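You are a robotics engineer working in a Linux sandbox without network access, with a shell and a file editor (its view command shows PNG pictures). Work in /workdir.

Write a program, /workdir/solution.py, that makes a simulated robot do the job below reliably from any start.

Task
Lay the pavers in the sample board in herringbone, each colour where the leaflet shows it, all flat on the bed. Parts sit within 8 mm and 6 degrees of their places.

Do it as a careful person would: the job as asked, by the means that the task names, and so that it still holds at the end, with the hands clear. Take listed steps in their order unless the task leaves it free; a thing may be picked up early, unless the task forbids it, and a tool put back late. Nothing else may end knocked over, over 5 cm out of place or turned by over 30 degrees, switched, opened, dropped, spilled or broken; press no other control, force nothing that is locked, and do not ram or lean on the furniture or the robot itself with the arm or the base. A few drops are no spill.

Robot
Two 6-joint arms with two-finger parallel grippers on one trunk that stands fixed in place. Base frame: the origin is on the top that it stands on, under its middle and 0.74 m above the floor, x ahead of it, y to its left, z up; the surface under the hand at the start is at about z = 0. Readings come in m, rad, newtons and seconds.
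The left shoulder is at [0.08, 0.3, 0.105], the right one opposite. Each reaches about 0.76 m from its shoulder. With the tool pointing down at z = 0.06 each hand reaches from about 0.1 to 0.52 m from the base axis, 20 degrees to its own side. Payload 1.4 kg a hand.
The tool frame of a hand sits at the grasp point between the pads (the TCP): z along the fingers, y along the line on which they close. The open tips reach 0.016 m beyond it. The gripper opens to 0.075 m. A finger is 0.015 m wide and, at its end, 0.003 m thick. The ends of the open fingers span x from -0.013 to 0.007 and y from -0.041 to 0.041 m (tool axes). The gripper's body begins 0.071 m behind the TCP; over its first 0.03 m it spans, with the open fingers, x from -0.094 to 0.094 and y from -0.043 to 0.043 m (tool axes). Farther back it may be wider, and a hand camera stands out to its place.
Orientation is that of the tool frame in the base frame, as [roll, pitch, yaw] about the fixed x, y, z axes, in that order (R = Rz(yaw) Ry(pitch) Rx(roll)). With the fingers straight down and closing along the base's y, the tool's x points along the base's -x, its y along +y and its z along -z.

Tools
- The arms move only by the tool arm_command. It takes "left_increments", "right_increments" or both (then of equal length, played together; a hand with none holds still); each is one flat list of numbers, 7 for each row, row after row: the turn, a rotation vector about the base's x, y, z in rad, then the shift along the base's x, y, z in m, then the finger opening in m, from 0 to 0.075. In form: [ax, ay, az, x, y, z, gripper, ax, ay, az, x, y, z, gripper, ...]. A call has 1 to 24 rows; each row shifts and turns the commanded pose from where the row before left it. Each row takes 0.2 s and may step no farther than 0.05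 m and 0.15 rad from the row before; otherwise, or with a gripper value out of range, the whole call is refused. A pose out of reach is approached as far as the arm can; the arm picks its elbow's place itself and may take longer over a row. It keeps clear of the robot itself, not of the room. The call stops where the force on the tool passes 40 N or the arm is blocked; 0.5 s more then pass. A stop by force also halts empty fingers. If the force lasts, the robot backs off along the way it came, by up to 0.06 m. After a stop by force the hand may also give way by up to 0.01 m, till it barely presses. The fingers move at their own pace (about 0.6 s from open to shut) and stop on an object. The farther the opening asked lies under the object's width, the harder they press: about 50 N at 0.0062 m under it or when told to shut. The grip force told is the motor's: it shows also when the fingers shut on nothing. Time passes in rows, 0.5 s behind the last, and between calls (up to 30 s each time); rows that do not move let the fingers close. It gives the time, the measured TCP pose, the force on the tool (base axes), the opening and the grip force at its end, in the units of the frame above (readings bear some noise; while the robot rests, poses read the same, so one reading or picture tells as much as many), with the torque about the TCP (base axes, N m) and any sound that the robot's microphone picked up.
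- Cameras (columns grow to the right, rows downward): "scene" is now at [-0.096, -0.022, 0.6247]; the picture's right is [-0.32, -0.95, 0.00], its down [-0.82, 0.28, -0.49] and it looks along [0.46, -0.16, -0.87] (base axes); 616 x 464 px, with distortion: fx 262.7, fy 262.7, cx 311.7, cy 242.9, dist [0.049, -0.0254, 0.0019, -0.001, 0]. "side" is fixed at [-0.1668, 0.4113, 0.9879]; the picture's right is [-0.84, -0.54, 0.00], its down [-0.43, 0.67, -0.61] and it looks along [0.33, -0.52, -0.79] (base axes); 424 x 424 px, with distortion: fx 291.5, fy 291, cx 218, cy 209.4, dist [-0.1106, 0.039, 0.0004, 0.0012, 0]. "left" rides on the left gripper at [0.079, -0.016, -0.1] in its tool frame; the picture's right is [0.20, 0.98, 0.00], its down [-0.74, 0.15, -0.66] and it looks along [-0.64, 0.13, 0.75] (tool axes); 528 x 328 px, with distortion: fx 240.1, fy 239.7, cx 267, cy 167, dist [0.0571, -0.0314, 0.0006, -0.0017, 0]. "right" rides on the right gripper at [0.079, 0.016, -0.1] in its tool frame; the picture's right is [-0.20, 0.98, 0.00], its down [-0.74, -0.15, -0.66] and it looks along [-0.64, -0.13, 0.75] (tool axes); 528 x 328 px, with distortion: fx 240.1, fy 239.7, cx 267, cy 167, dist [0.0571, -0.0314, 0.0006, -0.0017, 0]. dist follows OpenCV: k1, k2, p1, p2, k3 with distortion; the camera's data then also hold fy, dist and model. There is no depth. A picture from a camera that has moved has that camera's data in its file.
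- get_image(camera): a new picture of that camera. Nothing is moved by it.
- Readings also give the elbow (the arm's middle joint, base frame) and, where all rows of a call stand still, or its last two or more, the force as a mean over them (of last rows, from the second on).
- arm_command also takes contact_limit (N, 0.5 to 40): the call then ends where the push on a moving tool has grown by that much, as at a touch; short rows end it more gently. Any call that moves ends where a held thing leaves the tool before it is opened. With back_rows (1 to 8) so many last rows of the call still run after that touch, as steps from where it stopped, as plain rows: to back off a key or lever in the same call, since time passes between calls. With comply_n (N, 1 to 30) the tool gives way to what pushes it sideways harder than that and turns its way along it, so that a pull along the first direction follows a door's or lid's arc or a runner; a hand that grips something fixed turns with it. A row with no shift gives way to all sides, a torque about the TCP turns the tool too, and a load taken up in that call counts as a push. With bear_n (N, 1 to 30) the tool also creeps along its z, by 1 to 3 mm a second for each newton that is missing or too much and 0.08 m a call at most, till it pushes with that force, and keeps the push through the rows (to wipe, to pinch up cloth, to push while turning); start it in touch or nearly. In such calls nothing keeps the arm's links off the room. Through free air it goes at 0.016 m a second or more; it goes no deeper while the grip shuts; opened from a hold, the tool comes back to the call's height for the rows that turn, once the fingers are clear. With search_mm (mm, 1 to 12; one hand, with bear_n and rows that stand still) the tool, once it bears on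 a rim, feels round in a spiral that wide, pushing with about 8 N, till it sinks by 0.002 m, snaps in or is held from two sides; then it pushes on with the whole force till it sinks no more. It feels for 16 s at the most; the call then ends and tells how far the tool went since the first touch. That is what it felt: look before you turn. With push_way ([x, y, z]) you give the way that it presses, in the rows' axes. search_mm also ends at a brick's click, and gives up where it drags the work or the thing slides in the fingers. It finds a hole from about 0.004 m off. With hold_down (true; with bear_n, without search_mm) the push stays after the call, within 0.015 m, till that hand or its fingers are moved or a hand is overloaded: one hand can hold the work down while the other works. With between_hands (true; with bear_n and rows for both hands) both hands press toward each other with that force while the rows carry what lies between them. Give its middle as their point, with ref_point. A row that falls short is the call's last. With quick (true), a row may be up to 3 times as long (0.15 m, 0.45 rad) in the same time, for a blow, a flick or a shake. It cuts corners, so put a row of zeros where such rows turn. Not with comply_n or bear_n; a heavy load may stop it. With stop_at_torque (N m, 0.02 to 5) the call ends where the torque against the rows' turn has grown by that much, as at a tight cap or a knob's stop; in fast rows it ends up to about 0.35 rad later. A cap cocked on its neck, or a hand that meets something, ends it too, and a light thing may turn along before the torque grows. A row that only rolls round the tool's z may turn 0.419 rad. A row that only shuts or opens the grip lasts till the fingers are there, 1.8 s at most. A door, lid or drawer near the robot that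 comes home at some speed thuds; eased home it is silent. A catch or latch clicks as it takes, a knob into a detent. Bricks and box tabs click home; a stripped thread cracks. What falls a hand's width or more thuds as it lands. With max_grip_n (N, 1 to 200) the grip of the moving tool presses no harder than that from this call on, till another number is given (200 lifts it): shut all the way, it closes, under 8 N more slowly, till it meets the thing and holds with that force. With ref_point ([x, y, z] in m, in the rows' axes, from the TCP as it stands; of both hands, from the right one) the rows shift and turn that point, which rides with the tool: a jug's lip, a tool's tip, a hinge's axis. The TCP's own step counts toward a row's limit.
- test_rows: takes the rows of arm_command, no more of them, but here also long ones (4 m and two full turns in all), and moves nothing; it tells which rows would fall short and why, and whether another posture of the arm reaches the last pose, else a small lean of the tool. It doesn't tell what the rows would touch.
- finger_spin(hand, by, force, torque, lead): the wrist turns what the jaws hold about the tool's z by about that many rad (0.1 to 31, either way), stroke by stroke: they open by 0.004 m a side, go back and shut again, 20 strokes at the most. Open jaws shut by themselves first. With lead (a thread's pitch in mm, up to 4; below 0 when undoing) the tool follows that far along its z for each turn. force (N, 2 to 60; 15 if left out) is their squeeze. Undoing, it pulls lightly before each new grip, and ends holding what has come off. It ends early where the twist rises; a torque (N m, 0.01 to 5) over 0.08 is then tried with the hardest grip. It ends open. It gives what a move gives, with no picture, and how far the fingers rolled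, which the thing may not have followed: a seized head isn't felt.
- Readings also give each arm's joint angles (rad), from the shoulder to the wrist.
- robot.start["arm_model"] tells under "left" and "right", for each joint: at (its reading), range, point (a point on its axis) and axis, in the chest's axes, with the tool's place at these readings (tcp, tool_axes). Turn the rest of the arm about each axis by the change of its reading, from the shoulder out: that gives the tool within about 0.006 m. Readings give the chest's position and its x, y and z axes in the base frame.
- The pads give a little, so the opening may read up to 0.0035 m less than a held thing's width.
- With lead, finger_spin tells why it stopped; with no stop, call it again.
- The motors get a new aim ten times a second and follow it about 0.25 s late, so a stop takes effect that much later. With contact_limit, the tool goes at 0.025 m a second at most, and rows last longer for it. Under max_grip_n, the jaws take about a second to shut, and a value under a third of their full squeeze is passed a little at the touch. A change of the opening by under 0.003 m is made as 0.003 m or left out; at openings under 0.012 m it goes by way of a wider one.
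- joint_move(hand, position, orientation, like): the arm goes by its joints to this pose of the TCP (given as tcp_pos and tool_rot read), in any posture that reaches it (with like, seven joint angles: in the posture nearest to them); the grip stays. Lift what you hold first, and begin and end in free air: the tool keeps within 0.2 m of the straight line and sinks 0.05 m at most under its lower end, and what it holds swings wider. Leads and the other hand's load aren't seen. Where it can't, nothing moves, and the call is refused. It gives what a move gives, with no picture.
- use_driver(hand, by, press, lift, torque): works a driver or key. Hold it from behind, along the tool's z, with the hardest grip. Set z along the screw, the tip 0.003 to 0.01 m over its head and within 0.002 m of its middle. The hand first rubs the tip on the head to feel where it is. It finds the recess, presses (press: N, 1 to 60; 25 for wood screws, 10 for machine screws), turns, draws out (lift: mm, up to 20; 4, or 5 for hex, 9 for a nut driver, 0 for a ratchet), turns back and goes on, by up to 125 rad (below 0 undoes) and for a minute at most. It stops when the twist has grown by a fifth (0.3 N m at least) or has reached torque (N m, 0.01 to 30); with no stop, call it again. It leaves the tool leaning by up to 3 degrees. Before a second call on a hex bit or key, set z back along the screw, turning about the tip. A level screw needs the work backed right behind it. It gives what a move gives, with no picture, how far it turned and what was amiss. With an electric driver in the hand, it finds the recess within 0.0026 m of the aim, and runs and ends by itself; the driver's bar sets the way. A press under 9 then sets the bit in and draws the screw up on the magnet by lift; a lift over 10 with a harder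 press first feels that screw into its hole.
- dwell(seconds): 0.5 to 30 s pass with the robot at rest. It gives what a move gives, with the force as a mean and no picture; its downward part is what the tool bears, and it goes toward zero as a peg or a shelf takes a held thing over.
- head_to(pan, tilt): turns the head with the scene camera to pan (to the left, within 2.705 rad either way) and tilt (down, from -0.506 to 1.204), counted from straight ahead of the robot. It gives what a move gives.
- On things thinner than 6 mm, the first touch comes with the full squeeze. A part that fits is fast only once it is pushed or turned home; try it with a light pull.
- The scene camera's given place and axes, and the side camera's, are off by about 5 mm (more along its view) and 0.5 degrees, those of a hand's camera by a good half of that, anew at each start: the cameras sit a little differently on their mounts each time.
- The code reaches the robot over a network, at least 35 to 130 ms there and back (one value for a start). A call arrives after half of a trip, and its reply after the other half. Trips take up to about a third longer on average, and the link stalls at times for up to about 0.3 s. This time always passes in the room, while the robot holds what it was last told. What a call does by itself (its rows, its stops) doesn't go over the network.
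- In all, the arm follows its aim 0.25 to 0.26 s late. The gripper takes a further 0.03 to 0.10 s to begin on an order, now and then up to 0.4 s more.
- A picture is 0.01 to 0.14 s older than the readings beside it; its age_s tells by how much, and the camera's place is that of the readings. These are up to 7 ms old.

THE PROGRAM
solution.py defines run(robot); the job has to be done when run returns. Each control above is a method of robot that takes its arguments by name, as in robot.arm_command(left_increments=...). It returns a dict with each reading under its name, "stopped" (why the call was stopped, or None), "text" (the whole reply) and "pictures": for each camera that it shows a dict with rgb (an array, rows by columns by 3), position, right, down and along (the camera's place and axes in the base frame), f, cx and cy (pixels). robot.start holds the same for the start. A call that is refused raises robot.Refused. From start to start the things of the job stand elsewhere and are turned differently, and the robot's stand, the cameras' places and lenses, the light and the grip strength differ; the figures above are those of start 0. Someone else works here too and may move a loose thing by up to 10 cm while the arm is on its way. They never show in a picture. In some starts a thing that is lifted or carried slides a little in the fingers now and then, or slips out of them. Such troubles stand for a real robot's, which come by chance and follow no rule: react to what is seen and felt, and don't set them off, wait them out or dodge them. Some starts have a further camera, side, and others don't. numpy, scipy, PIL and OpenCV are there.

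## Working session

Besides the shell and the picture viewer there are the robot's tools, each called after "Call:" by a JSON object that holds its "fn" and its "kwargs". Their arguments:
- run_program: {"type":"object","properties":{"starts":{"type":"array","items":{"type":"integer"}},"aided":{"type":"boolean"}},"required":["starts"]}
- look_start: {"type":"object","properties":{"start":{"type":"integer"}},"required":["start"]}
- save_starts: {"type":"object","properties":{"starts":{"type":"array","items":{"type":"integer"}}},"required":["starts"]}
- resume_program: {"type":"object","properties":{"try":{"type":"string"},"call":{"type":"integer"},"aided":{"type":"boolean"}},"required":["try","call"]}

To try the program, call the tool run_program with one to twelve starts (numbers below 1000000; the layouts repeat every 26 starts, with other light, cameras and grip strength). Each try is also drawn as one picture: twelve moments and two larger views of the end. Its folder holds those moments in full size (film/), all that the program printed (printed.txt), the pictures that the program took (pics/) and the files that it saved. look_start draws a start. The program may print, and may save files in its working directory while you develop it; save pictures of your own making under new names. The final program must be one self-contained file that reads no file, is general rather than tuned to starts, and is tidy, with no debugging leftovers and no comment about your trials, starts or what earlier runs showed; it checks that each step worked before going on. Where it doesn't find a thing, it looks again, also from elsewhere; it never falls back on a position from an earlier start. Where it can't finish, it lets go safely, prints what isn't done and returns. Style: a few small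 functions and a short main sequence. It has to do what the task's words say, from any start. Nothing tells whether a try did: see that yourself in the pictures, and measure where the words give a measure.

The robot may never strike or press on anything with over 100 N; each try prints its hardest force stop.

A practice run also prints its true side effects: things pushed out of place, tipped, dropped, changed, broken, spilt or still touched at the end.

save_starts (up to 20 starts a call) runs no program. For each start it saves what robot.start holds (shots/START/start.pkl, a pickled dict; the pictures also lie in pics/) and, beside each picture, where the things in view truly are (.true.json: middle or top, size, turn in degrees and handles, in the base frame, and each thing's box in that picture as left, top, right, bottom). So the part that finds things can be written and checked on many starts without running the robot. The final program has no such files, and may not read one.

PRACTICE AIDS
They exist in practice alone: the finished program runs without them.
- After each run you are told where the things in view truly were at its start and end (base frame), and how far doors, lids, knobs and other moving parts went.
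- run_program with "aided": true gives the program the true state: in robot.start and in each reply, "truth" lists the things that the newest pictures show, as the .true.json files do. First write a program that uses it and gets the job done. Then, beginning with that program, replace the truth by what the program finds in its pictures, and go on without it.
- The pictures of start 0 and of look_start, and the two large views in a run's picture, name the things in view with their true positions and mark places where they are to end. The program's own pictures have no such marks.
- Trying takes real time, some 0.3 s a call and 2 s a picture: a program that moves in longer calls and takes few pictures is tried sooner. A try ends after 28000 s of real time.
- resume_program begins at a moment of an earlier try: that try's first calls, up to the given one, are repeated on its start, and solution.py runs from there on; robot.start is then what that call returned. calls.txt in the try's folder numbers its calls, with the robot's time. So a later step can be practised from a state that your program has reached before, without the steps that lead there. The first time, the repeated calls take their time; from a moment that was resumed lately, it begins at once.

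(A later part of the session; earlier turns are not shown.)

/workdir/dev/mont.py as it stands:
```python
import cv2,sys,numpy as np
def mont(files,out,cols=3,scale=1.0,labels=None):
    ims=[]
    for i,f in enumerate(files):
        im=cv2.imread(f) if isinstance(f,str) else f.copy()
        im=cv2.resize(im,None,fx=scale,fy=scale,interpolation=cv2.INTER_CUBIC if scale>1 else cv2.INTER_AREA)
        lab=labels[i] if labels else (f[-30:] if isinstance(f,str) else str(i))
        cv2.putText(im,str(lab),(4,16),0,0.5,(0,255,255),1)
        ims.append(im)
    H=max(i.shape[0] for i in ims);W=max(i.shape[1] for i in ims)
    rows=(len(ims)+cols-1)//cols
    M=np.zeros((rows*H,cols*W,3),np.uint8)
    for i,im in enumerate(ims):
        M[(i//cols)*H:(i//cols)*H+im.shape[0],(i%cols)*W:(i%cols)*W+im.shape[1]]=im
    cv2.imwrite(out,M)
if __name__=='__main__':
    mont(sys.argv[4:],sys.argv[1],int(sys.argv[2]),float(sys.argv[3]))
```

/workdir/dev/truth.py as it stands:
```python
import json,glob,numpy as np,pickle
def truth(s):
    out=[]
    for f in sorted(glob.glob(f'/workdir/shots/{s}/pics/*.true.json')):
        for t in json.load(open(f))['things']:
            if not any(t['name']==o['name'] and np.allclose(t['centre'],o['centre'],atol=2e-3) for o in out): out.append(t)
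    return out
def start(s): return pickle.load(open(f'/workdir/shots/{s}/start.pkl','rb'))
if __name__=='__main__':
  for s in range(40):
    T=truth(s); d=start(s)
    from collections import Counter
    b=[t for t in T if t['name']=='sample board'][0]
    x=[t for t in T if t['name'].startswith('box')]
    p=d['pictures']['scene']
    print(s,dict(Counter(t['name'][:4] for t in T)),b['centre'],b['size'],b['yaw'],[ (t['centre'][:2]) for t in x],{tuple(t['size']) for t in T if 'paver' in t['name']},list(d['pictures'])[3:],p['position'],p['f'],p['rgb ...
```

View /tmp/a.png

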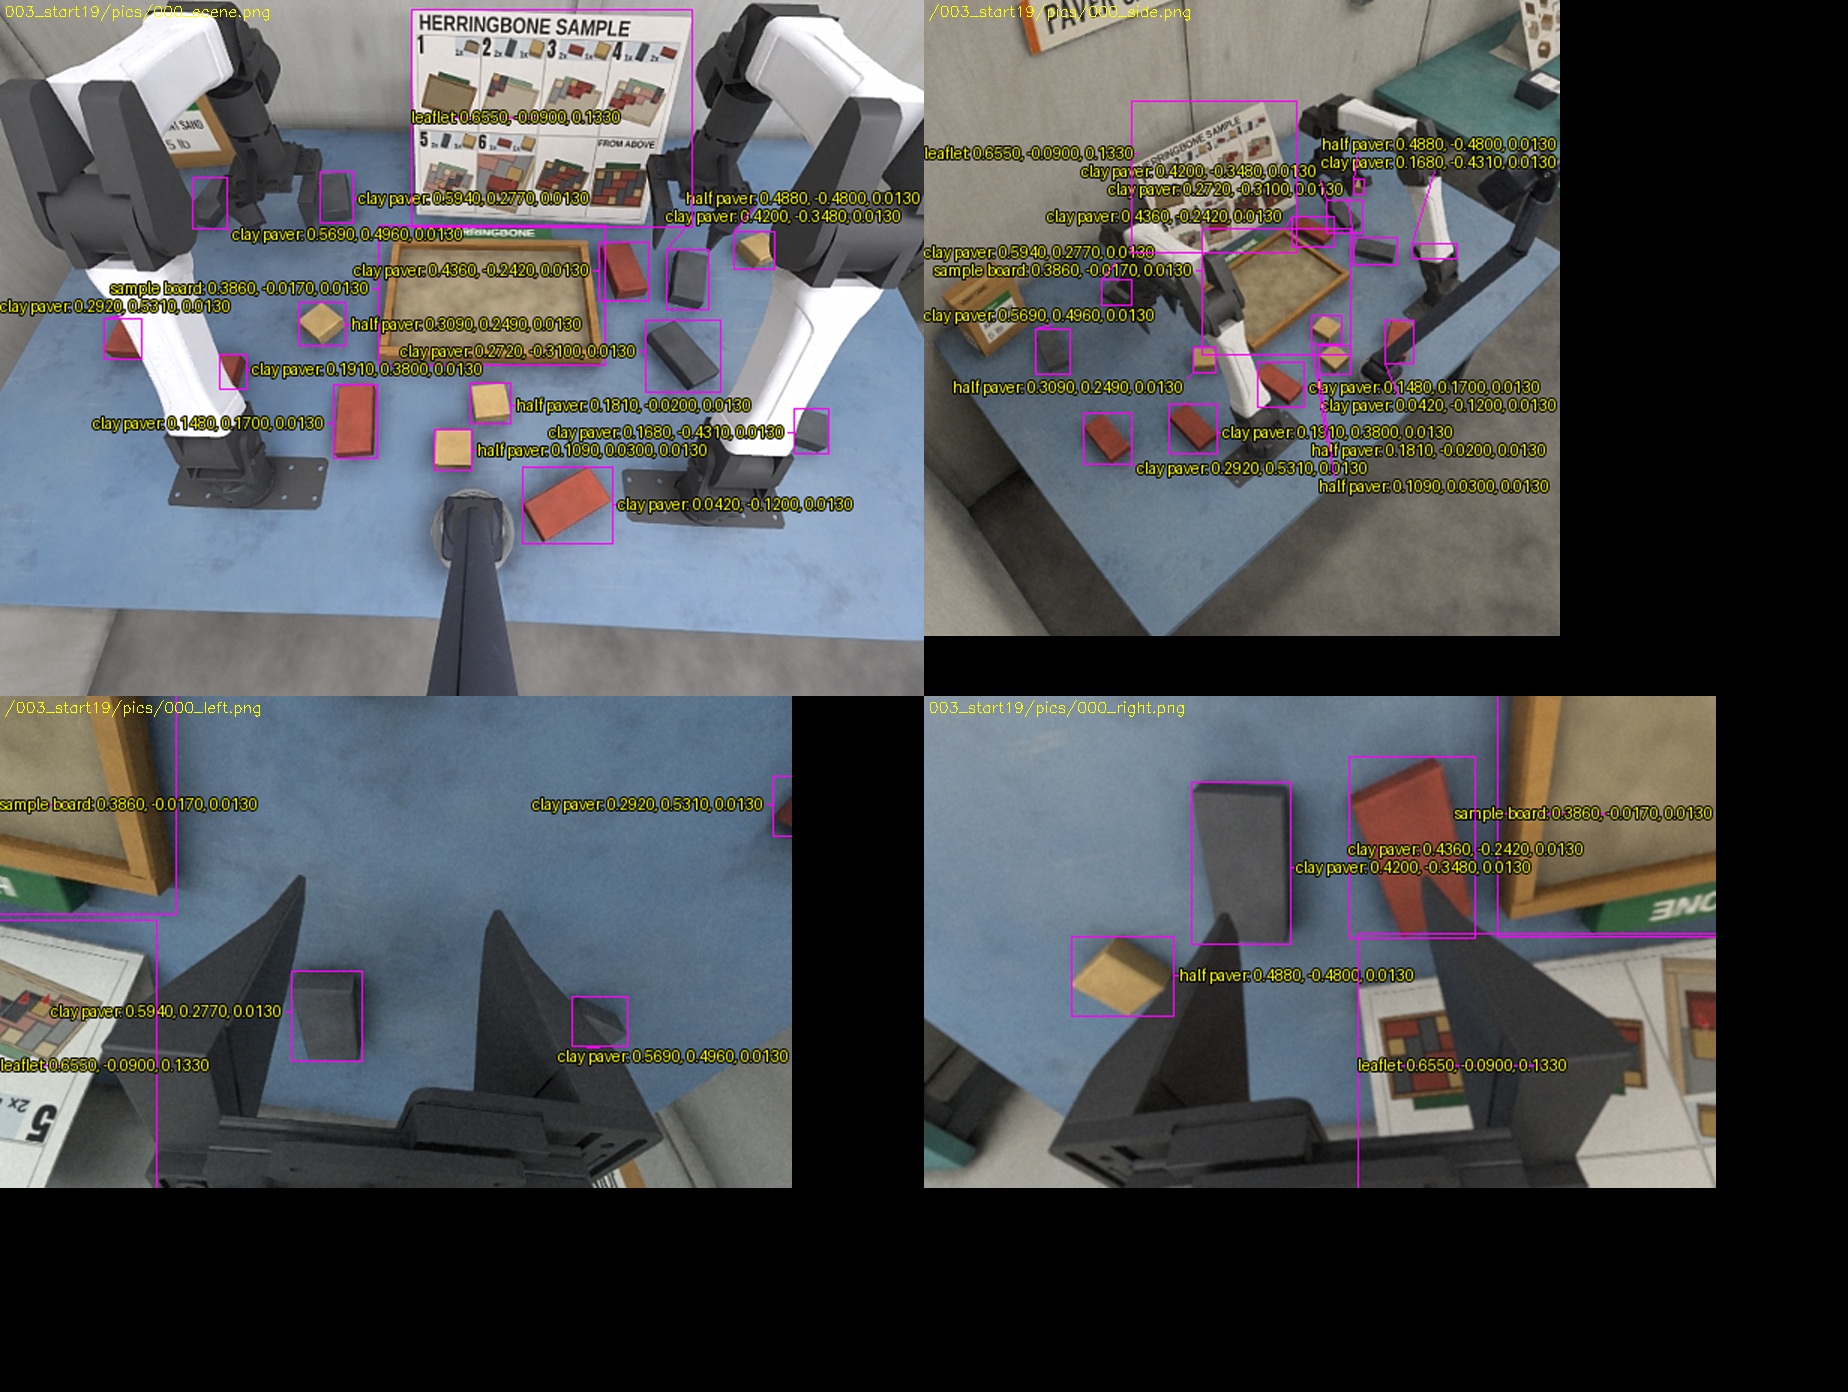

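```bash
cd /workdir; cat > dev/kin.py <<'E'
import numpy as np
from scipy.spatial.transform import Rotation as Rot
def rotv(v): return Rot.from_rotvec(v).as_matrix()
def pose(R,p):
    T=np.eye(4);T[:3,:3]=R;T[:3,3]=p;return T
def fk(m,q,chest=np.array([0,0,0.105]),pts=False):
    T=np.eye(4);P=[];A=[]
    for a,p,q0,qq in zip(m['axis'],m['point'],m['at'],q):
        a=np.array(a);p=np.array(p)
        P.append(T[:3,:3]@p+T[:3,3]+chest);A.append(T[:3,:3]@a)
        if np.linalg.norm(a)<.5: continue
        R=rotv(a/np.linalg.norm(a)*(qq-q0));T=T@pose(R,p-R@p)
    T=T@pose(Rot.from_matrix(np.array(m['tool_axes']).T).as_matrix(),m['tcp']);T[:3,3]+=chest
    return (T,np.array(P),np.array(A)) if pts else T
E
python3 - <<'E'
import sys; sys.path.insert(0,'dev')
from truth import *
from kin import *
np.set_printoptions(precision=4,suppress=True,linewidth=160)
for s in (0,1,10):
  d=start(s)
  for h in ('left','right'):
    m=d['arm_model'][h]
    T,P,A=fk(m,[0,0,0,np.pi/2,np.pi/2,np.pi/2,0],pts=True)
    print(s,h,T[:3].ravel());
    if s==0: print(P);print(A)
    print(d['chest position'],d['chest axes'],d[h+'_tcp_pos'],d[h+'_joint angles'])
    p=d['pictures'][h];R=Rot.from_euler('xyz',d[h+'_tool_rot']).as_matrix()
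    print(R.T@(p['position']-d[h+'_tcp_pos']),R.T@p['right'],R.T@p['along'],p['cx'],p['cy'],p['dist'])
import matplotlib
E
python3 - <<'E'
import sys; sys.path.insert(0,'/workdir/dev')
from truth import *
rows=[]
for s in range(26):
    T=truth(s)+[]
    ps=[t for t in T if 'paver' in t['name']]
    o=[]
    for t in ps:
        c=np.array(t['centre'][:2]); 
        v=min([c-[.06,.3],c-[.06,-.3]],key=np.linalg.norm); r=np.linalg.norm(v)
        rel=(t['yaw']-np.degrees(np.arctan2(v[1],v[0]))+90)%180-90
        if r>0.49 or r<0.19: o.append(f"{t['name'][0]}{r:.3f}@{rel:.0f}")
        rows.append((c[0],c[1],r))
    print(s,o)
rows=np.array(rows);print(rows.min(0),rows.max(0))
E
```

```text
0 left [-1.     -0.     -0.      0.281  -0.      1.     -0.      0.3     0.     -0.     -1.      0.1887]
[[0.06   0.3    0.0641]
 [0.08   0.3    0.105 ]
 [0.08   0.3    0.105 ]
 [0.08   0.3    0.369 ]
 [0.325  0.3    0.429 ]
 [0.3645 0.3    0.355 ]
 [0.3251 0.3    0.3197]]
[[ 0.      0.     -1.    ]
 [ 0.0001  1.      0.    ]
 [ 0.      0.      0.    ]
 [ 0.0001  1.     -0.    ]
 [ 0.0001  1.      0.    ]
 [ 1.     -0.0001 -0.    ]
 [ 0.0001  0.      1.0001]]
[-0.0001, -0.0003, 0.1049] [[1.0, 0.0, 0.0], [0.0, 1.0, 0.0], [0.0, 0.0, 1.0]] [0.3968, 0.2948, 0.1164] [0.009, 0.44, 0.0, 1.323, 1.393, 1.56, 0.016]
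[ 0.0794 -0.0159 -0.1012] [0.2032 0.9791 0.0006] [-0.6429  0.133   0.7543] 267.0 167.0 [ 0.0571 -0.0314  0.0006 -0.0017  0.    ]
0 right [-1.     -0.      0.      0.281  -0.      1.     -0.0001 -0.3    -0.     -0.0001 -1.      0.1887]
[[ 0.06   -0.3     0.0641]
 [ 0.08   -0.2999  0.105 ]
 [ 0.08   -0.2999  0.105 ]
 [ 0.08   -0.2999  0.369 ]
 [ 0.325  -0.3     0.4291]
 [ 0.3645 -0.3     0.3551]
 [ 0.325  -0.3     0.3198]]
[[ 0.      0.      1.    ]
 [ 0.      1.      0.    ]
 [ 0.      0.      0.    ]
 [ 0.      1.      0.    ]
 [ 0.      1.     -0.    ]
 [-1.      0.      0.    ]
 [-0.     -0.0001 -1.    ]]
[-0.0001, -0.0003, 0.1049] [[1.0, 0.0, 0.0], [0.0, 1.0, 0.0], [0.0, 0.0, 1.0]] [0.1864, -0.6297, 0.1191] [-1.091, 0.387, 0.0, 1.386, 1.368, 1.58, -1.073]
[ 0.0786  0.0159 -0.0996] [-0.2025  0.9792  0.0018] [-0.6423 -0.1342  0.7546] 267.0 167.0 [ 0.0571 -0.0314  0.0006 -0.0017  0.    ]
1 left [-1.      0.      0.0001  0.281   0.      1.     -0.      0.3    -0.0001 -0.     -1.      0.1887]
[-0.0, -0.0001, 0.1051] [[1.0, 0.0, 0.0], [0.0, 1.0, 0.0], [0.0, 0.0, 1.0]] [0.3969, 0.2949, 0.1137] [0.01, 0.44, 0.0, 1.335, 1.382, 1.562, 0.012]
[ 0.0797 -0.0161 -0.1012] [ 0.2029  0.9793 -0.0016] [-0.6433  0.1344  0.7537] 267.0 167.0 [ 0.0571 -0.0314  0.0006 -0.0017  0.    ]
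1 right [-1.      0.0001  0.      0.281   0.0001  1.     -0.     -0.3    -0.     -0.     -1.      0.1887]
[-0.0, -0.0001, 0.1051] [[1.0, 0.0, 0.0], [0.0, 1.0, 0.0], [0.0, 0.0, 1.0]] [0.1864, -0.6282, 0.1176] [-1.089, 0.387, 0.0, 1.391, 1.37, 1.578, -1.073]
[ 0.0786  0.0162 -0.0997] [-0.2035  0.979  -0.0009] [-0.6437 -0.1331  0.7536] 267.0 167.0 [ 0.0571 -0.0314  0.0006 -0.0017  0.    ]
10 left [-1.      0.0001 -0.0001  0.281   0.0001  1.      0.0001  0.3     0.0001  0.0001 -1.      0.1888]
[-0.0001, -0.0, 0.1051] [[1.0, 0.0, 0.0], [0.0, 1.0, 0.0], [0.0, 0.0, 1.0]] [0.1866, 0.6296, 0.1102] [-1.091, 0.387, 0.0, 1.419, 1.335, 1.58, -1.072]
[ 0.0794 -0.0162 -0.1009] [0.2038 0.9789 0.0001] [-0.6443  0.1341  0.7529] 267.0 167.0 [ 0.0571 -0.0314  0.0006 -0.0017  0.    ]
10 right [-1.      0.      0.0001  0.281   0.      1.     -0.     -0.3    -0.0001 -0.     -1.      0.1887]
[-0.0001, -0.0, 0.1051] [[1.0, 0.0, 0.0], [0.0, 1.0, 0.0], [0.0, 0.0, 1.0]] [0.3973, -0.2951, 0.1232] [0.007, 0.449, 0.0, 1.285, 1.428, 1.559, 0.012]
[ 0.0786  0.0161 -0.0998] [-0.203   0.9791 -0.    ] [-0.644  -0.1335  0.7533] 267.0 167.0 [ 0.0571 -0.0314  0.0006 -0.0017  0.    ]
0 ['c0.179@-32', 'c0.539@-47', 'c0.561@30', 'h0.129@11', 'h0.582@-21', 'h0.592@55']
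1 ['c0.512@63', 'c0.153@89', 'c0.567@-2', 'h0.607@53']
2 ['c0.548@-49', 'c0.528@44', 'c0.527@1', 'c0.148@-45', 'c0.638@87', 'h0.142@3', 'h0.516@21']
3 ['c0.536@29', 'c0.185@43', 'c0.531@5', 'h0.187@28', 'h0.164@53']
4 ['c0.513@-4', 'c0.156@40', 'c0.507@-27', 'h0.160@19', 'h0.167@-47', 'h0.536@-36']
5 ['c0.623@68', 'c0.531@-66', 'h0.169@-88', 'h0.549@69', 'h0.624@29']
6 ['c0.523@-8', 'c0.118@-52', 'c0.156@52', 'c0.491@4', 'c0.492@-74']
7 ['c0.111@-85', 'c0.538@-48', 'h0.136@79']
8 ['c0.160@68', 'c0.569@-22', 'c0.563@77', 'h0.176@23']
9 ['c0.189@-1', 'c0.569@-89', 'c0.583@-75', 'h0.145@15']
10 ['c0.520@32', 'c0.643@-64', 'c0.147@-66', 'c0.157@-26', 'c0.503@-85', 'h0.494@40', 'h0.521@50', 'h0.542@12']
11 ['c0.563@7', 'c0.501@42', 'c0.573@46', 'h0.127@72']
12 ['c0.623@26', 'c0.509@10', 'c0.494@75', 'c0.159@52']
13 ['c0.551@-74', 'c0.497@-7', 'c0.652@-84', 'c0.518@-43', 'h0.152@-44']
14 ['c0.169@-66', 'c0.511@-54', 'h0.168@58', 'h0.567@-79']
15 ['c0.175@-21', 'c0.497@-16', 'c0.118@-61', 'h0.124@50', 'h0.154@73', 'h0.513@1']
16 ['c0.495@27', 'h0.146@-32', 'h0.555@37']
17 ['c0.132@-12', 'c0.516@-87', 'c0.491@33', 'h0.167@-38']
18 ['c0.510@0', 'c0.168@-55', 'c0.190@-63', 'h0.551@-3']
19 ['c0.157@62', 'c0.181@25', 'c0.153@-32', 'c0.545@-36', 'c0.170@-59', 'c0.534@16']
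20 ['c0.616@57', 'c0.556@-53', 'c0.620@75', 'c0.173@-48', 'h0.168@-49', 'h0.124@24', 'h0.503@-67']
21 ['c0.180@-61', 'c0.496@3', 'c0.496@-37', 'h0.134@77', 'h0.540@-71']
22 ['c0.543@46', 'c0.533@3', 'h0.166@82', 'h0.184@-42']
23 ['c0.155@-65', 'c0.610@-82', 'h0.147@14', 'h0.155@-68', 'h0.505@89']
24 ['c0.512@59', 'h0.616@68']
25 ['c0.178@-83', 'c0.180@13', 'c0.184@13', 'c0.636@-83', 'h0.129@-66', 'h0.541@22', 'h0.547@44']
[-0.004      -0.792       0.11101802] [0.674      0.793      0.65203758]Traceback (most recent call last):
  File "<stdin>", line 15, in <module>
ModuleNotFoundError: No module named 'matplotlib'
```

```bash
cd /workdir; cat > dev/exp_common.py <<'E'
import numpy as np, pickle, time
from scipy.spatial.transform import Rotation as Rot
def rotv(v): return Rot.from_rotvec(v).as_matrix()
def logv(R): return Rot.from_matrix(R).as_rotvec()
def pose(R,p):
    T=np.eye(4);T[:3,:3]=R;T[:3,3]=p;return T
DOWN=np.diag([-1.,1,-1])
def down(yaw,pitch=0,roll=0): return rotv([0,0,yaw])@DOWN@rotv([0,pitch,0])@rotv([roll,0,0])
class X:
    def __init__(s,robot):
        s.r=robot;s.log=[('start',{},robot.start)];s.last=robot.start;s.g={'left':.075,'right':.075}
    def call(s,name,**k):
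        t=time.time()
        try: o=getattr(s.r,name)(**k)
        except s.r.Refused as e:
            print('REFUSED',name,e); s.log.append((name,k,{'refused':str(e)})); return None
        s.log.append((name,k,{a:(dict(b) if a=='pictures' else b) for a,b in o.items()}))
        if 'left_tcp_pos' in o: s.last=o
        if o.get('stopped'): print('STOPPED',o['stopped'])
        return o
    def T(s,h): return pose(Rot.from_euler('xyz',s.last[h+'_tool_rot']).as_matrix(),s.last[h+'_tcp_pos'])
    def step(s,h,dp,dr=(0,0,0),n=None,g=None,still=0,**k):
        dp=np.array(dp,float);dr=np.array(dr,float)
        if g is not None: s.g[h]=g
        n=n or int(max(1,np.ceil(np.linalg.norm(dp)/.03),np.ceil(np.linalg.norm(dr)/.12)))
        rows=[[*(dr/n),*(dp/n),s.g[h]]]*n+[[0]*6+[s.g[h]]]*still
        for i in range(0,len(rows),24):
            o=s.call('arm_command',**{h+'_increments':[float(x) for r in rows[i:i+24] for x in r]},**k)
        return o
    def go(s,h,R,p,**k):
        T=s.T(h); return s.step(h,np.array(p)-T[:3,3],logv(R@T[:3,:3].T),**k)
    def save(s): pickle.dump(s.log,open('log.pkl','wb'))
E
cat > dev/exp1.py <<'E'
def run(robot):
    x=X(robot);h='right'
    np.set_printoptions(precision=4,suppress=True,linewidth=160)
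    try:
        t=time.time();o=x.step(h,[0,0,0]);print(time.time()-t,o['text'],list(o['pictures']),list(o))
        for i in range(2): o=x.step(h,[0,0,0]);print(o['clock'],o[h+'_tcp_pos'])
        t=time.time();o=x.call('get_image',camera='right');print(time.time()-t,o['text'],list(o))
        o=x.call('test_rows',right_increments=[0,0,0,0.3,0,0,.075, 0,0,0,-.6,0,0,.075]);print(o['text'],list(o))
        for yaw,p in [(0.7,[.33,-.05,.12]),(0.7,[.42,-.12,.06]),(1.57,[.36,-.05,.08]),(0,[.36,-.1,.08]),(-1.0,[.36,-.1,.10]),(2.4,[.36,-.02,.08]),(0.7,[.36,-.02,.20])]:
            for k in range(2):
                o=x.go(h,down(yaw),p);print(o['clock'],p,o[h+'_tcp_pos'],o[h+'_tool_rot'],o[h+'_joint angles'],o[h+'_contact_force'])
            x.call('get_image',camera=h)
        x.go(h,down(0.7),[.36,-.08,.08])
        for ax in range(3):
            for sgn in (1,-1,1):
                for i in range(8):
                    d=np.zeros(3);d[ax]=sgn*.001
                    o=x.step(h,d);print(ax,sgn,o['clock'],o[h+'_tcp_pos'],o[h+'_tool_rot'],o[h+'_joint angles'],o[h+'_contact_force'])
    finally: x.save()
E
cat dev/exp_common.py dev/exp1.py > solution.py
```

```text
(no output)
```

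Call:
{"fn": "run_program", "kwargs": {"starts": [19], "aided": true}}

```text
start 19: the program ran to its end; ended at 81 s after 99 calls; force stops 0; side effects: none; picture: runs/004_start19/film.png
truly, at the start (base frame, m): sample board middle [0.386, -0.017, 0.013], turned -89.0 degrees; clay paver middle [0.148, 0.17, 0.013], turned -174.0 degrees; clay paver middle [0.042, -0.12, 0.013], turned 121.0 degrees; clay paver middle [0.292, 0.531, 0.013], turned 179.0 degrees; clay paver middle [0.436, -0.242, 0.013], turned 11.0 degrees; clay paver middle [0.191, 0.38, 0.013], turned -1.0 degrees; clay paver middle [0.272, -0.31, 0.013], turned 29.0 degrees; clay paver middle [0.569, 0.496, 0.013], turned -15.0 degrees; clay paver middle [0.168, -0.431, 0.013], turned 71.0 degrees; clay paver middle [0.594, 0.277, 0.013], turned 14.0 degrees; clay paver middle [0.42, -0.348, 0.013], turned -16.0 degrees; half paver middle [0.181, -0.02, 0.013], turned -81.0 degrees; half paver middle [0.109, 0.03, 0.013], turned 1.0 degrees; half paver middle [0.309, 0.249, 0.013], turned 51.0 degrees; half paver middle [0.488, -0.48, 0.013], turned -152.0 degrees; leaflet middle [0.655, -0.09, 0.133], turned -91.0 degrees
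truly, at the end (base frame, m): sample board middle [0.386, -0.017, 0.013], turned -89.0 degrees; clay paver middle [0.148, 0.17, 0.013], turned -174.0 degrees; clay paver middle [0.042, -0.12, 0.013], turned 121.0 degrees; clay paver middle [0.292, 0.531, 0.013], turned 179.0 degrees; clay paver middle [0.436, -0.242, 0.013], turned 11.0 degrees; clay paver middle [0.191, 0.38, 0.013], turned -1.0 degrees; clay paver middle [0.272, -0.31, 0.013], turned 29.0 degrees; clay paver middle [0.569, 0.496, 0.013], turned -15.0 degrees; clay paver middle [0.168, -0.431, 0.013], turned 71.0 degrees; clay paver middle [0.594, 0.277, 0.013], turned 14.0 degrees; clay paver middle [0.42, -0.348, 0.013], turned -16.0 degrees; half paver middle [0.181, -0.02, 0.013], turned -81.0 degrees; half paver middle [0.109, 0.03, 0.013], turned 1.0 degrees; half paver middle [0.309, 0.249, 0.013], turned 51.0 degrees; half paver middle [0.488, -0.48, 0.013], turned -152.0 degrees; leaflet middle [0.655, -0.09, 0.133], turned -91.0 degrees
-1.8, -1.0]
2 1 66.6 [0.3659, -0.0715, 0.0836] [-3.141, -0.006, -2.421] [0.649, 0.627, 0.0, 1.166, 1.354, 1.571, -0.07] [-2.8, -2.1, -1.3]
2 1 67.4 [0.3666, -0.0708, 0.0854] [-3.142, -0.002, -2.421] [0.651, 0.627, 0.0, 1.157, 1.36, 1.571, -0.07] [-1.7, -2.4, -0.9]
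2 1 68.1 [0.3669, -0.0709, 0.0869] [-3.142, -0.002, -2.421] [0.649, 0.627, 0.0, 1.152, 1.365, 1.571, -0.07] [-3.0, -3.1, -1.6]
2 1 68.9 [0.3669, -0.0706, 0.0883] [-3.142, 0.0, -2.421] [0.651, 0.627, 0.0, 1.145, 1.368, 1.571, -0.07] [-2.8, -2.2, -1.3]
2 -1 69.6 [0.3668, -0.0705, 0.0883] [-3.142, 0.0, -2.421] [0.651, 0.627, 0.0, 1.145, 1.368, 1.571, -0.07] [-1.5, -1.3, -0.8]
2 -1 70.4 [0.3669, -0.0704, 0.0882] [-3.142, 0.0, -2.421] [0.651, 0.627, 0.0, 1.145, 1.368, 1.571, -0.07] [-1.6, -2.2, -0.2]
2 -1 71.2 [0.367, -0.0702, 0.0881] [3.142, 0.002, -2.421] [0.651, 0.627, 0.0, 1.145, 1.368, 1.571, -0.07] [-1.6, -1.5, 0.6]
2 -1 71.9 [0.3671, -0.0701, 0.0881] [3.142, 0.002, -2.421] [0.651, 0.627, 0.0, 1.145, 1.367, 1.571, -0.07] [-1.1, -0.6, 0.1]
2 -1 72.7 [0.3672, -0.0701, 0.088] [3.142, 0.002, -2.421] [0.651, 0.628, 0.0, 1.145, 1.367, 1.571, -0.07] [0.1, -0.6, 0.1]
2 -1 73.4 [0.3676, -0.0698, 0.0876] [-3.14, 0.004, -2.421] [0.651, 0.628, 0.0, 1.147, 1.363, 1.571, -0.07] [-0.5, 0.2, 0.9]
2 -1 74.2 [0.3676, -0.0698, 0.0875] [-3.14, 0.004, -2.421] [0.651, 0.628, 0.0, 1.147, 1.363, 1.571, -0.07] [-1.4, 0.0, 0.0]
2 -1 74.9 [0.3683, -0.0691, 0.0868] [-3.14, 0.007, -2.421] [0.651, 0.628, 0.0, 1.148, 1.358, 1.571, -0.07] [0.4, -0.6, 1.2]
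2 1 75.7 [0.3683, -0.069, 0.0867] [-3.14, 0.007, -2.421] [0.651, 0.628, 0.0, 1.148, 1.358, 1.571, -0.07] [0.1, -1.3, 0.7]
2 1 76.4 [0.3682, -0.0691, 0.0867] [-3.14, 0.007, -2.421] [0.651, 0.628, 0.0, 1.148, 1.358, 1.571, -0.07] [-1.0, -0.9, 1.1]
2 1 77.2 [0.3681, -0.0692, 0.0867] [-3.14, 0.007, -2.421] [0.651, 0.628, 0.0, 1.148, 1.358, 1.571, -0.07] [-1.3, -0.7, 0.8]
2 1 77.9 [0.368, -0.0692, 0.0867] [-3.14, 0.006, -2.42] [0.651, 0.628, 0.0, 1.148, 1.358, 1.571, -0.07] [-0.6, -0.9, 0.1]
2 1 78.7 [0.3679, -0.0693, 0.0867] [-3.14, 0.006, -2.42] [0.651, 0.628, 0.0, 1.148, 1.36, 1.571, -0.07] [-0.7, -1.0, -0.8]
2 1 79.4 [0.3672, -0.0696, 0.0868] [-3.141, 0.002, -2.421] [0.651, 0.628, 0.0, 1.148, 1.363, 1.571, -0.07] [-2.0, -2.8, -1.0]
2 1 80.2 [0.3668, -0.0699, 0.087] [-3.141, 0.0, -2.421] [0.651, 0.628, 0.0, 1.148, 1.365, 1.571, -0.07] [-2.4, -2.3, -1.2]
2 1 81.0 [0.3663, -0.0702, 0.0873] [3.141, -0.002, -2.419] [0.653, 0.628, 0.0, 1.147, 1.368, 1.571, -0.07] [-2.7, -2.9, -1.0]
```

```bash
cd /workdir; ls runs/004_start19 runs/004_start19/pics | head -60; ls runs/004_start19/pics | wc -l; head -c 9000 runs/004_start19/printed.txt | cut -c1-700
```

```text
runs/004_start19:
calls.txt
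film
film.png
log.pkl
pics
printed.txt
solution.py

runs/004_start19/pics:
000_left.json
000_left.png
000_right.json
000_right.png
000_scene.json
000_scene.png
000_side.json
000_side.png
004_right.json
004_right.png
009_right.json
009_right.png
012_right.json
012_right.png
016_right.json
016_right.png
019_right.json
019_right.png
023_right.json
023_right.png
026_right.json
026_right.png
030_right.json
030_right.png
24
0.3662140369415283 clock: 0.8
left_tcp_pos: [0.3977, 0.2937, 0.1167]
left_tool_rot: [-3.129, -0.012, -3.14]
left_contact_force: [0.1, 0.5, 0.6]
left_mean force: [-0.11, -0.37, -0.02]
left_torque: [-0.03, 0.0, -0.04]
left_opening: 0.075
left_finger_force: 0.0
left_joint angles: [0.01, 0.44, 0.0, 1.321, 1.391, 1.559, 0.012]
left_elbow: [0.193, 0.299, 0.344]
right_tcp_pos: [0.3985, -0.2941, 0.1233]
right_tool_rot: [3.131, -0.014, 3.136]
right_contact_force: [-0.7, 0.1, -0.5]
right_mean force: [0.22, 0.04, 0.51]
right_torque: [-0.01, -0.02, -0.01]
right_opening: 0.075
right_finger_force: 0.0
right_joint angles: [0.01, 0.449, 0.0, 1.281, 1.426, 1.56, 0.014]
right_elbow: [0.1952, -0.299, 0.343]
right joints allow a turn about the tool's z of: [2.094, -2.094]
chest position: [-0.0, -0.0, 0.105]
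chest axes: [[1.0, 0.0, 0.0], [0.0, 1.0, 0.0], [0.0, 0.0, 1.0]]
head pan, tilt: [0.035, 1.07] [] ['stopped', 'text', 'clock', 'left_tcp_pos', 'left_tool_rot', 'left_contact_force', 'left_mean force', 'left_torque', 'left_opening', 'left_finger_force', 'left_joint angles', 'left_elbow', 'right_tcp_pos', 'right_tool_rot', 'right_contact_force', 'right_mean force', 'right_torque', 'right_opening', 'right_finger_force', 'right_joint angles', 'right_elbow', "right joints allow a turn about the tool's z of", 'chest position', 'chest axes', 'head pan, tilt', 'truth', 'pictures']
1.5 [0.3985, -0.2941, 0.1233]
2.3 [0.3985, -0.2942, 0.1233]
0.5663778781890869 taken ['stopped', 'text', 'taken', 'truth', 'pictures']
right hand would fall short: row 1, 2 (row 1: joint 4 at its end (1 is at the shoulder); short by 0.257 m and 0.0 rad; no clear posture reaches the last pose from here) ['stopped', 'text', 'right hand would fall short', 'truth', 'pictures']
4.7 [0.33, -0.05, 0.12] [0.3299, -0.0489, 0.1214] [3.127, 0.017, -2.44] [0.738, 0.552, 0.0, 1.131, 1.442, 1.557, 0.037] [-1.8, -2.3, -1.6]
5.5 [0.33, -0.05, 0.12] [0.3294, -0.0511, 0.1211] [-3.142, -0.005, -2.438] [0.742, 0.567, 0.0, 1.112, 1.468, 1.571, 0.038] [-3.0, -2.1, -1.6]
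7.1 [0.42, -0.12, 0.06] [0.4125, -0.1223, 0.0606] [-3.135, -0.026, -2.466] [0.492, 0.709, 0.0, 1.126, 1.333, 1.581, -0.183] [-2.7, -1.8, -1.1]
7.8 [0.42, -0.12, 0.06] [0.4221, -0.1196, 0.0634] [-3.129, 0.009, -2.437] [0.489, 0.712, 0.0, 1.101, 1.316, 1.581, -0.215] [-2.7, -1.7, -0.8]
10.1 [0.36, -0.05, 0.08] [0.3669, -0.0503, 0.0663] [3.131, -0.015, -1.588] [0.763, 0.639, 0.0, 1.215, 1.306, 1.574, -0.791] [2.1, 2.2, 0.1]
10.8 [0.36, -0.05, 0.08] [0.3647, -0.0497, 0.0813] [-3.131, 0.01, -1.561] [0.768, 0.592, 0.0, 1.227, 1.307, 1.571, -0.813] [1.7, 0.9, 0.8]
14.2 [0.36, -0.1, 0.08] [0.3541, -0.0981, 0.0806] [-3.133, -0.012, -3.084] [0.545, 0.503, 0.0, 1.374, 1.281, 1.573, 0.487] [3.0, 2.0, 0.5]
15.0 [0.36, -0.1, 0.08] [0.3589, -0.1001, 0.079] [-3.138, -0.001, 3.129] [0.527, 0.497, 0.0, 1.384, 1.264, 1.573, 0.541] [2.6, 1.6, 0.3]
17.4 [0.36, -0.1, 0.1] [0.3625, -0.0961, 0.1017] [3.126, 0.016, 2.155] [0.478, 0.353, 0.0, 1.501, 1.272, 1.585, 1.464] [2.6, 1.4, 0.1]
18.1 [0.36, -0.1, 0.1] [0.3621, -0.1008, 0.0997] [3.141, 0.012, 2.121] [0.468, 0.351, 0.0, 1.508, 1.281, 1.583, 1.489] [1.8, 1.2, -0.3]
19.7 [0.36, -0.02, 0.08] [0.3605, -0.0938, 0.0958] [-3.128, 0.019, 1.609] [0.497, 0.295, 0.0, 1.599, 1.269, 1.581, 2.03] [2.2, 1.2, 0.9]
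20.5 [0.36, -0.02, 0.08] [0.361, -0.0939, 0.0958] [-3.127, 0.019, 1.597] [0.497, 0.295, 0.0, 1.599, 1.269, 1.581, 2.04] [1.7, 0.7, 1.2]
22.9 [0.36, -0.02, 0.2] [0.3605, -0.0632, 0.1479] [3.126, 0.007, 2.53] [0.562, 0.499, 0.0, 1.105, 1.518, 1.573, 1.173] [-2.6, -1.9, -1.8]
23.7 [0.36, -0.02, 0.2] [0.3592, -0.0626, 0.148] [3.128, 0.005, 2.59] [0.565, 0.508, 0.0, 1.093, 1.525, 1.569, 1.117] [-3.1, -2.0, -1.3]
0 1 27.3 [0.3599, -0.0765, 0.0844] [-3.141, 0.002, -2.434] [0.648, 0.583, 0.0, 1.23, 1.326, 1.571, -0.059] [0.7, 0.2, 0.5]
0 1 28.0 [0.3599, -0.0766, 0.0842] [3.142, 0.002, -2.433] [0.648, 0.583, 0.0, 1.23, 1.326, 1.571, -0.061] [-0.6, -0.4, -0.8]
0 1 28.8 [0.3602, -0.0768, 0.0839] [3.142, 0.0, -2.433] [0.648, 0.585, 0.0, 1.23, 1.326, 1.571, -0.063] [-1.1, -1.5, 0.6]
0 1 29.6 [0.3598, -0.0768, 0.0814] [3.142, -0.007, -2.431] [0.648, 0.592, 0.0, 1.23, 1.326, 1.571, -0.063] [-3.3, -1.7, -0.2]
0 1 30.3 [0.36, -0.077, 0.0812] [3.142, -0.009, -2.431] [0.646, 0.592, 0.0, 1.23, 1.326, 1.571, -0.065] [-2.4, -1.8, -0.3]
0 1 31.1 [0.3605, -0.0777, 0.08] [3.142, -0.012, -2.43] [0.646, 0.597, 0.0, 1.229, 1.328, 1.571, -0.066] [-2.9, -2.7, -1.4]
0 1 31.8 [0.3614, -0.0775, 0.0801] [3.142, -0.01, -2.43] [0.644, 0.597, 0.0, 1.227, 1.328, 1.571, -0.068] [-2.5, -1.9, -0.5]
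0 1 32.7 [0.3621, -0.0771, 0.08] [3.141, -0.009, -2.43] [0.644, 0.6, 0.0, 1.222, 1.328, 1.571, -0.07] [-2.4, -2.1, -1.2]
0 -1 33.5 [0.3622, -0.077, 0.0801] [3.142, -0.009, -2.428] [0.644, 0.6, 0.0, 1.222, 1.328, 1.571, -0.07] [-2.6, -1.2, -0.6]
0 -1 34.2 [0.3622, -0.0769, 0.0802] [3.142, -0.007, -2.428] [0.644, 0.6, 0.0, 1.222, 1.328, 1.571, -0.07] [-2.0, -0.9, 0.0]
0 -1 35.0 [0.3622, -0.0765, 0.0802] [3.142, -0.007, -2.428] [0.646, 0.6, 0.0, 1.222, 1.326, 1.571, -0.07] [-0.6, 0.4, 0.9]
0 -1 35.7 [0.362, -0.0761, 0.0802] [3.141, -0.007, -2.426] [0.646, 0.6, 0.0, 1.222, 1.326, 1.571, -0.068] [0.2, -0.4, 0.2]
0 -1 36.5 [0.3619, -0.0761, 0.0802] [3.141, -0.007, -2.426] [0.646, 0.6, 0.0, 1.222, 1.326, 1.571, -0.068] [0.5, -0.2, -0.4]
0 -1 37.2 [0.3609, -0.0761, 0.079] [3.141, -0.011, -2.426] [0.648, 0.6, 0.0, 1.227, 1.325, 1.571, -0.068] [1.2, 0.6, 0.7]
0 -1 38.0 [0.3601, -0.0768, 0.0784] [-3.142, -0.014, -2.426] [0.648, 0.6, 0.0, 1.23, 1.325, 1.571, -0.068] [1.2, 0.7, 0.7]
0 -1 38.7 [0.3588, -0.0776, 0.0768] [3.14, -0.019, -2.426] [0.648, 0.6, 0.0, 1.237, 1.323, 1.571, -0.068] [1.9, 2.1, 1.7]
0 1 39.5 [0.3588, -0.0775, 0.0767] [3.14, -0.019, -2.425] [0.648, 0.6, 0.0, 1.237, 1.323, 1.571, -0.068] [1.5, 0.7, -0.3]
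0 1 40.2 [0.3588, -0.0776, 0.0767] [3.14, -0.02, -2.426] [0.648, 0.6, 0.0, 1.237, 1.323, 1.571, -0.068] [0.7, 0.4, -0.4]
0 1 41.0 [0.3589, -0.0778, 0.0766] [3.14, -0.021, -2.426] [0.648, 0.6, 0.0, 1.237, 1.323, 1.571, -0.068] [-0.4, -0.8, -0.2]
0 1 41.7 [0.3591, -0.0781, 0.0766] [3.14, -0.021, -2.426] [0.646, 0.6, 0.0, 1.237, 1.323, 1.571, -0.07] [-0.2, -1.8, -0.3]
0 1 42.5 [0.3599, -0.0776, 0.0775] [-3.141, -0.016, -2.426] [0.646, 0.6, 0.0, 1.234, 1.325, 1.571, -0.07] [-3.5, -2.0, -1.7]
0 1 43.2 [0.3612, -0.0776, 0.078] [-3.142, -0.014, -2.428] [0.646, 0.6, 0.0, 1.23, 1.325, 1.571, -0.07] [-2.2, -2.0, -1.3]
0 1 44.0 [0.3626, -0.0765, 0.0796] [-3.141, -0.007, -2.428] [0.644, 0.6, 0.0, 1.222, 1.325, 1.571, -0.07] [-3.2, -2.1, -1.2]
0 1 44.8 [0.3634, -0.0764, 0.0803] [-3.141, -0.003, -2.428] [0.644, 0.602, 0.0, 1.218, 1.325, 1.571, -0.07] [-3.3, -3.4, -0.8]
1 1 45.5 [0.3637, -0.0761, 0.0804] [-3.141, -0.001, -2.428] [0.644, 0.602, 0.0, 1.216, 1.325, 1.571, -0.07] [-3.1, -1.8, -1.5]
1 1 46.3 [0.364, -0.075, 0.0799] [-3.141, -0.002, -2.426] [0.646, 0.606, 0.0, 1.213, 1.325, 1.571, -0.07] [-3.0, -2.2, -1.9]
1 1 47.0 [0.3647, -0.0739, 0.0809] [-3.141, 0.002, -2.426] [0.646, 0.609, 0.0, 1.204, 1.328, 1.571, -0.07] [-2.5, -1.8, -1.1]
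1 1 47.8 [0.3646, -0.0734, 0.0806] [-3.141, 0.0, -2.424] [0.648, 0.611, 0.0, 1.201, 1.33, 1.571, -0.07] [-3.4, -1.9, -0.1]
1 1 48.5 [0.3654, -0.0729, 0.0802] [-3.141, 0.0, -2.424] [0.648, 0.616, 0.0, 1.196, 1.33, 1.571, -0.07] [-3.5, -3.1, -0.4]
1 1 49.3 [0.3659, -0.0724, 0.0797] [-3.141, -0.002, -2.424] [0.648, 0.62, 0.0, 1.19, 1.332, 1.571, -0.07] [-3.2, -2.4, -0.9]
1 1 50.0 [0.3659, -0.0721, 0.0799] [-3.141, -0.002, -2.424] [0.649, 0.62, 0.0, 1.19, 1.333, 1.571, -0.07] [-2.9, -2.3, -1.4]
1 1 50.8 [0.3662, -0.0717, 0.0795] [-3.141, -0.002, -2.424] [0.649, 0.623, 0.0, 1.187, 1.333, 1.571, -0.07] [-2.9, -3.0, -1.4]
1 -1 51.5 [0.367, -0.0711, 0.0803] [-3.141, 0.0, -2.424] [0.649, 0.625, 0.0, 1.182, 1.337, 1.571, -0.07] [-3.3, -3.6, 0.0]
1 -1 52.3 [0.3671, -0.071, 0.0803] [-3.141, 0.002, -2.424] [0.649, 0.625, 0.0, 1.182, 1.335, 1.571, -0.07] [-1.3, -1.8, 0.5]
1 -1 53.0 [0.3672, -0.0711, 0.0803] [-3.141, 0.002, -2.424] [0.649, 0.625, 0.0, 1.182, 1.335, 1.571, -0.07] [-0.2, -1.0, -0.2]
1 -1 53.8 [0.3674, -0.0712, 0.0803] [-3.141, 0.002, -2.424] [0.648, 0.625, 0.0, 1.182, 1.335, 1.571, -0.07] [0.4, -1.8, -0.1]
1 -1 54.5 [0.3674, -0.0717, 0.0804] [-3.141, 0.002, -2.424] [0.648, 0.623, 0.0, 1.182, 1.335, 1.571, -0.07] [0.2, 0.2, 0.3]
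1 -1 55.3 [0.3675, -0.0717, 0.0804] [-3.141, 0.002, -2.424] [0.648, 0.623, 0.0, 1.182, 1.335, 1.571, -0.07] [0.9, 0.7, 0.2]
1 -1 56.1 [0.3673, -0.0725, 0.08] [-3.141, 0.0, -2.426] [0.646, 0.623, 0.0, 1.183, 1.335, 1.571, -0.07] [1.4, 0.7, 1.1]
1 -1 56.8 [0.3678, -0.0733, 0.0799] [-3.141, 0.0, -2.426] [0.644, 0.623, 0.0, 1.185, 1.335, 1.571, -0.072] [0.5, 1.1, 0.0]
1 1 57.6 [0.3671, -0.0729, 0.0795] [-3.141, -0.002, -2.426] [0.646, 0.623, 0.0, 1.185, 1.335, 1.571, -0.072] [1.0, 0.6, 0.3]
1 1 58.3 [0.3671, -0.0729, 0.0795] [-3.142, -0.004, -2.426] [0.646, 0.623, 0.0, 1.185, 1.335, 1.571, -0.072] [1.1, 0.2, 0.6]
1 1 59.1 [0.3668, -0.0726, 0.0794] [-3.141, -0.003, -2.425] [0.646, 0.623, 0.0, 1.185, 1.335, 1.57
```

```bash
cd /workdir; python3 dev/mont.py /tmp/a.png 3 1.2 runs/004_start19/pics/0{09,12,16,19,23,30}_right.png; sed -n 1,35p runs/004_start19/calls.txt | cut -c1-200; python3 - <<'E'
import pickle
L=pickle.load(open('runs/004_start19/log.pkl','rb'))
for n,k,o in L[20:32]:
    if n=='arm_command': print(o['text'][-330:].replace('\n',' | '), [a for a in o if a not in L[1][2]])
print(L[9][2]['truth'].keys() if isinstance(L[9][2]['truth'],dict) else L[9][2]['truth'][:2])
E
```

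```text
1 0.8 s arm_command
2 1.5 s arm_command
3 2.3 s arm_command
4 2.3 s get_image
5 2.4 s test_rows
6 4.7 s arm_command
7 5.5 s arm_command
8 5.5 s get_image
9 7.1 s arm_command
10 7.8 s arm_command
11 7.9 s get_image
12 10.1 s arm_command
13 10.8 s arm_command
14 10.8 s get_image
15 14.2 s arm_command
16 15.0 s arm_command
17 15.0 s get_image
18 17.4 s arm_command
19 18.1 s arm_command
20 18.2 s get_image
21 19.7 s arm_command
22 20.5 s arm_command
23 20.5 s get_image
24 22.9 s arm_command
25 23.7 s arm_command
26 23.8 s get_image
27 26.5 s arm_command
28 27.3 s arm_command
29 28.0 s arm_command
30 28.8 s arm_command
31 29.6 s arm_command
32 30.3 s arm_command
33 31.1 s arm_command
34 31.8 s arm_command
35 32.7 s arm_command
 out of reach, approached as far as the arm can: row 5 (row 5: joint 6 at its end (1 is at the shoulder); short by 0.003 m and 0.087 rad) | right joints allow a turn about the tool's z of: [0.0, -4.189] | chest position: [-0.0, -0.0, 0.105] | chest axes: [[1.0, 0.0, 0.0], [0.0, 1.0, 0.0], [0.0, 0.0, 1.0]] | head pan, tilt: [0.035, 1.07] ['right hand out of reach, approached as far as the arm can']
 out of reach, approached as far as the arm can: row 1 (row 1: joint 6 at its end (1 is at the shoulder); short by 0.005 m and 0.122 rad) | right joints allow a turn about the tool's z of: [0.0, -4.189] | chest position: [-0.0, -0.0, 0.105] | chest axes: [[1.0, 0.0, 0.0], [0.0, 1.0, 0.0], [0.0, 0.0, 1.0]] | head pan, tilt: [0.035, 1.07] ['right hand out of reach, approached as far as the arm can']
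d out of reach, approached as far as the arm can: row 9 (row 9: joint 4 at its end (1 is at the shoulder); short by 0.007 m and 0.105 rad) | right joints allow a turn about the tool's z of: [0.873, 0.0] | chest position: [-0.0, -0.0, 0.105] | chest axes: [[1.0, 0.0, 0.0], [0.0, 1.0, 0.0], [0.0, 0.0, 1.0]] | head pan, tilt: [0.035, 1.07] ['right hand out of reach, approached as far as the arm can']
d out of reach, approached as far as the arm can: row 1 (row 1: joint 4 at its end (1 is at the shoulder); short by 0.005 m and 0.052 rad) | right joints allow a turn about the tool's z of: [0.873, 0.0] | chest position: [-0.0, -0.0, 0.105] | chest axes: [[1.0, 0.0, 0.0], [0.0, 1.0, 0.0], [0.0, 0.0, 1.0]] | head pan, tilt: [0.035, 1.07] ['right hand out of reach, approached as far as the arm can']
ng: 0.075 | right_finger_force: 0.1 | right_joint angles: [0.648, 0.583, 0.0, 1.23, 1.332, 1.571, -0.038] | right_elbow: [0.1919, -0.2, 0.325] | right joints allow a turn about the tool's z of: [2.094, -1.92] | chest position: [-0.0, -0.0, 0.105] | chest axes: [[1.0, 0.0, 0.0], [0.0, 1.0, 0.0], [0.0, 0.0, 1.0]] | head pan, tilt: [0.035, 1.07] []
ng: 0.075 | right_finger_force: 0.1 | right_joint angles: [0.648, 0.583, 0.0, 1.23, 1.326, 1.571, -0.059] | right_elbow: [0.1919, -0.2, 0.325] | right joints allow a turn about the tool's z of: [2.094, -1.92] | chest position: [-0.0, -0.0, 0.105] | chest axes: [[1.0, 0.0, 0.0], [0.0, 1.0, 0.0], [0.0, 0.0, 1.0]] | head pan, tilt: [0.035, 1.07] []
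ng: 0.075 | right_finger_force: 0.0 | right_joint angles: [0.648, 0.583, 0.0, 1.23, 1.326, 1.571, -0.061] | right_elbow: [0.1919, -0.2, 0.325] | right joints allow a turn about the tool's z of: [2.094, -1.92] | chest position: [-0.0, -0.0, 0.105] | chest axes: [[1.0, 0.0, 0.0], [0.0, 1.0, 0.0], [0.0, 0.0, 1.0]] | head pan, tilt: [0.035, 1.07] []
ng: 0.075 | right_finger_force: 0.0 | right_joint angles: [0.648, 0.585, 0.0, 1.23, 1.326, 1.571, -0.063] | right_elbow: [0.1919, -0.2, 0.325] | right joints allow a turn about the tool's z of: [2.094, -1.92] | chest position: [-0.0, -0.0, 0.105] | chest axes: [[1.0, 0.0, 0.0], [0.0, 1.0, 0.0], [0.0, 0.0, 1.0]] | head pan, tilt: [0.035, 1.07] []
g: 0.075 | right_finger_force: 0.1 | right_joint angles: [0.648, 0.592, 0.0, 1.23, 1.326, 1.571, -0.063] | right_elbow: [0.193, -0.199, 0.324] | right joints allow a turn about the tool's z of: [2.094, -1.92] | chest position: [-0.0, -0.0, 0.105] | chest axes: [[1.0, 0.0, 0.0], [0.0, 1.0, 0.0], [0.0, 0.0, 1.0]] | head pan, tilt: [0.035, 1.07] []
[{'name': 'sample board', 'centre': [0.386, -0.017, 0.013], 'size': [0.338, 0.267, 0.026], 'yaw': -89.0, 'tilt': 0, 'foot_top_z': [0.0, 0.026]}, {'name': 'clay paver', 'centre': [0.148, 0.17, 0.013], 'size': [0.102, 0.05, 0.025], 'yaw': -174.0, 'tilt': 0, 'foot_top_z': [0.0, 0.025]}]
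```

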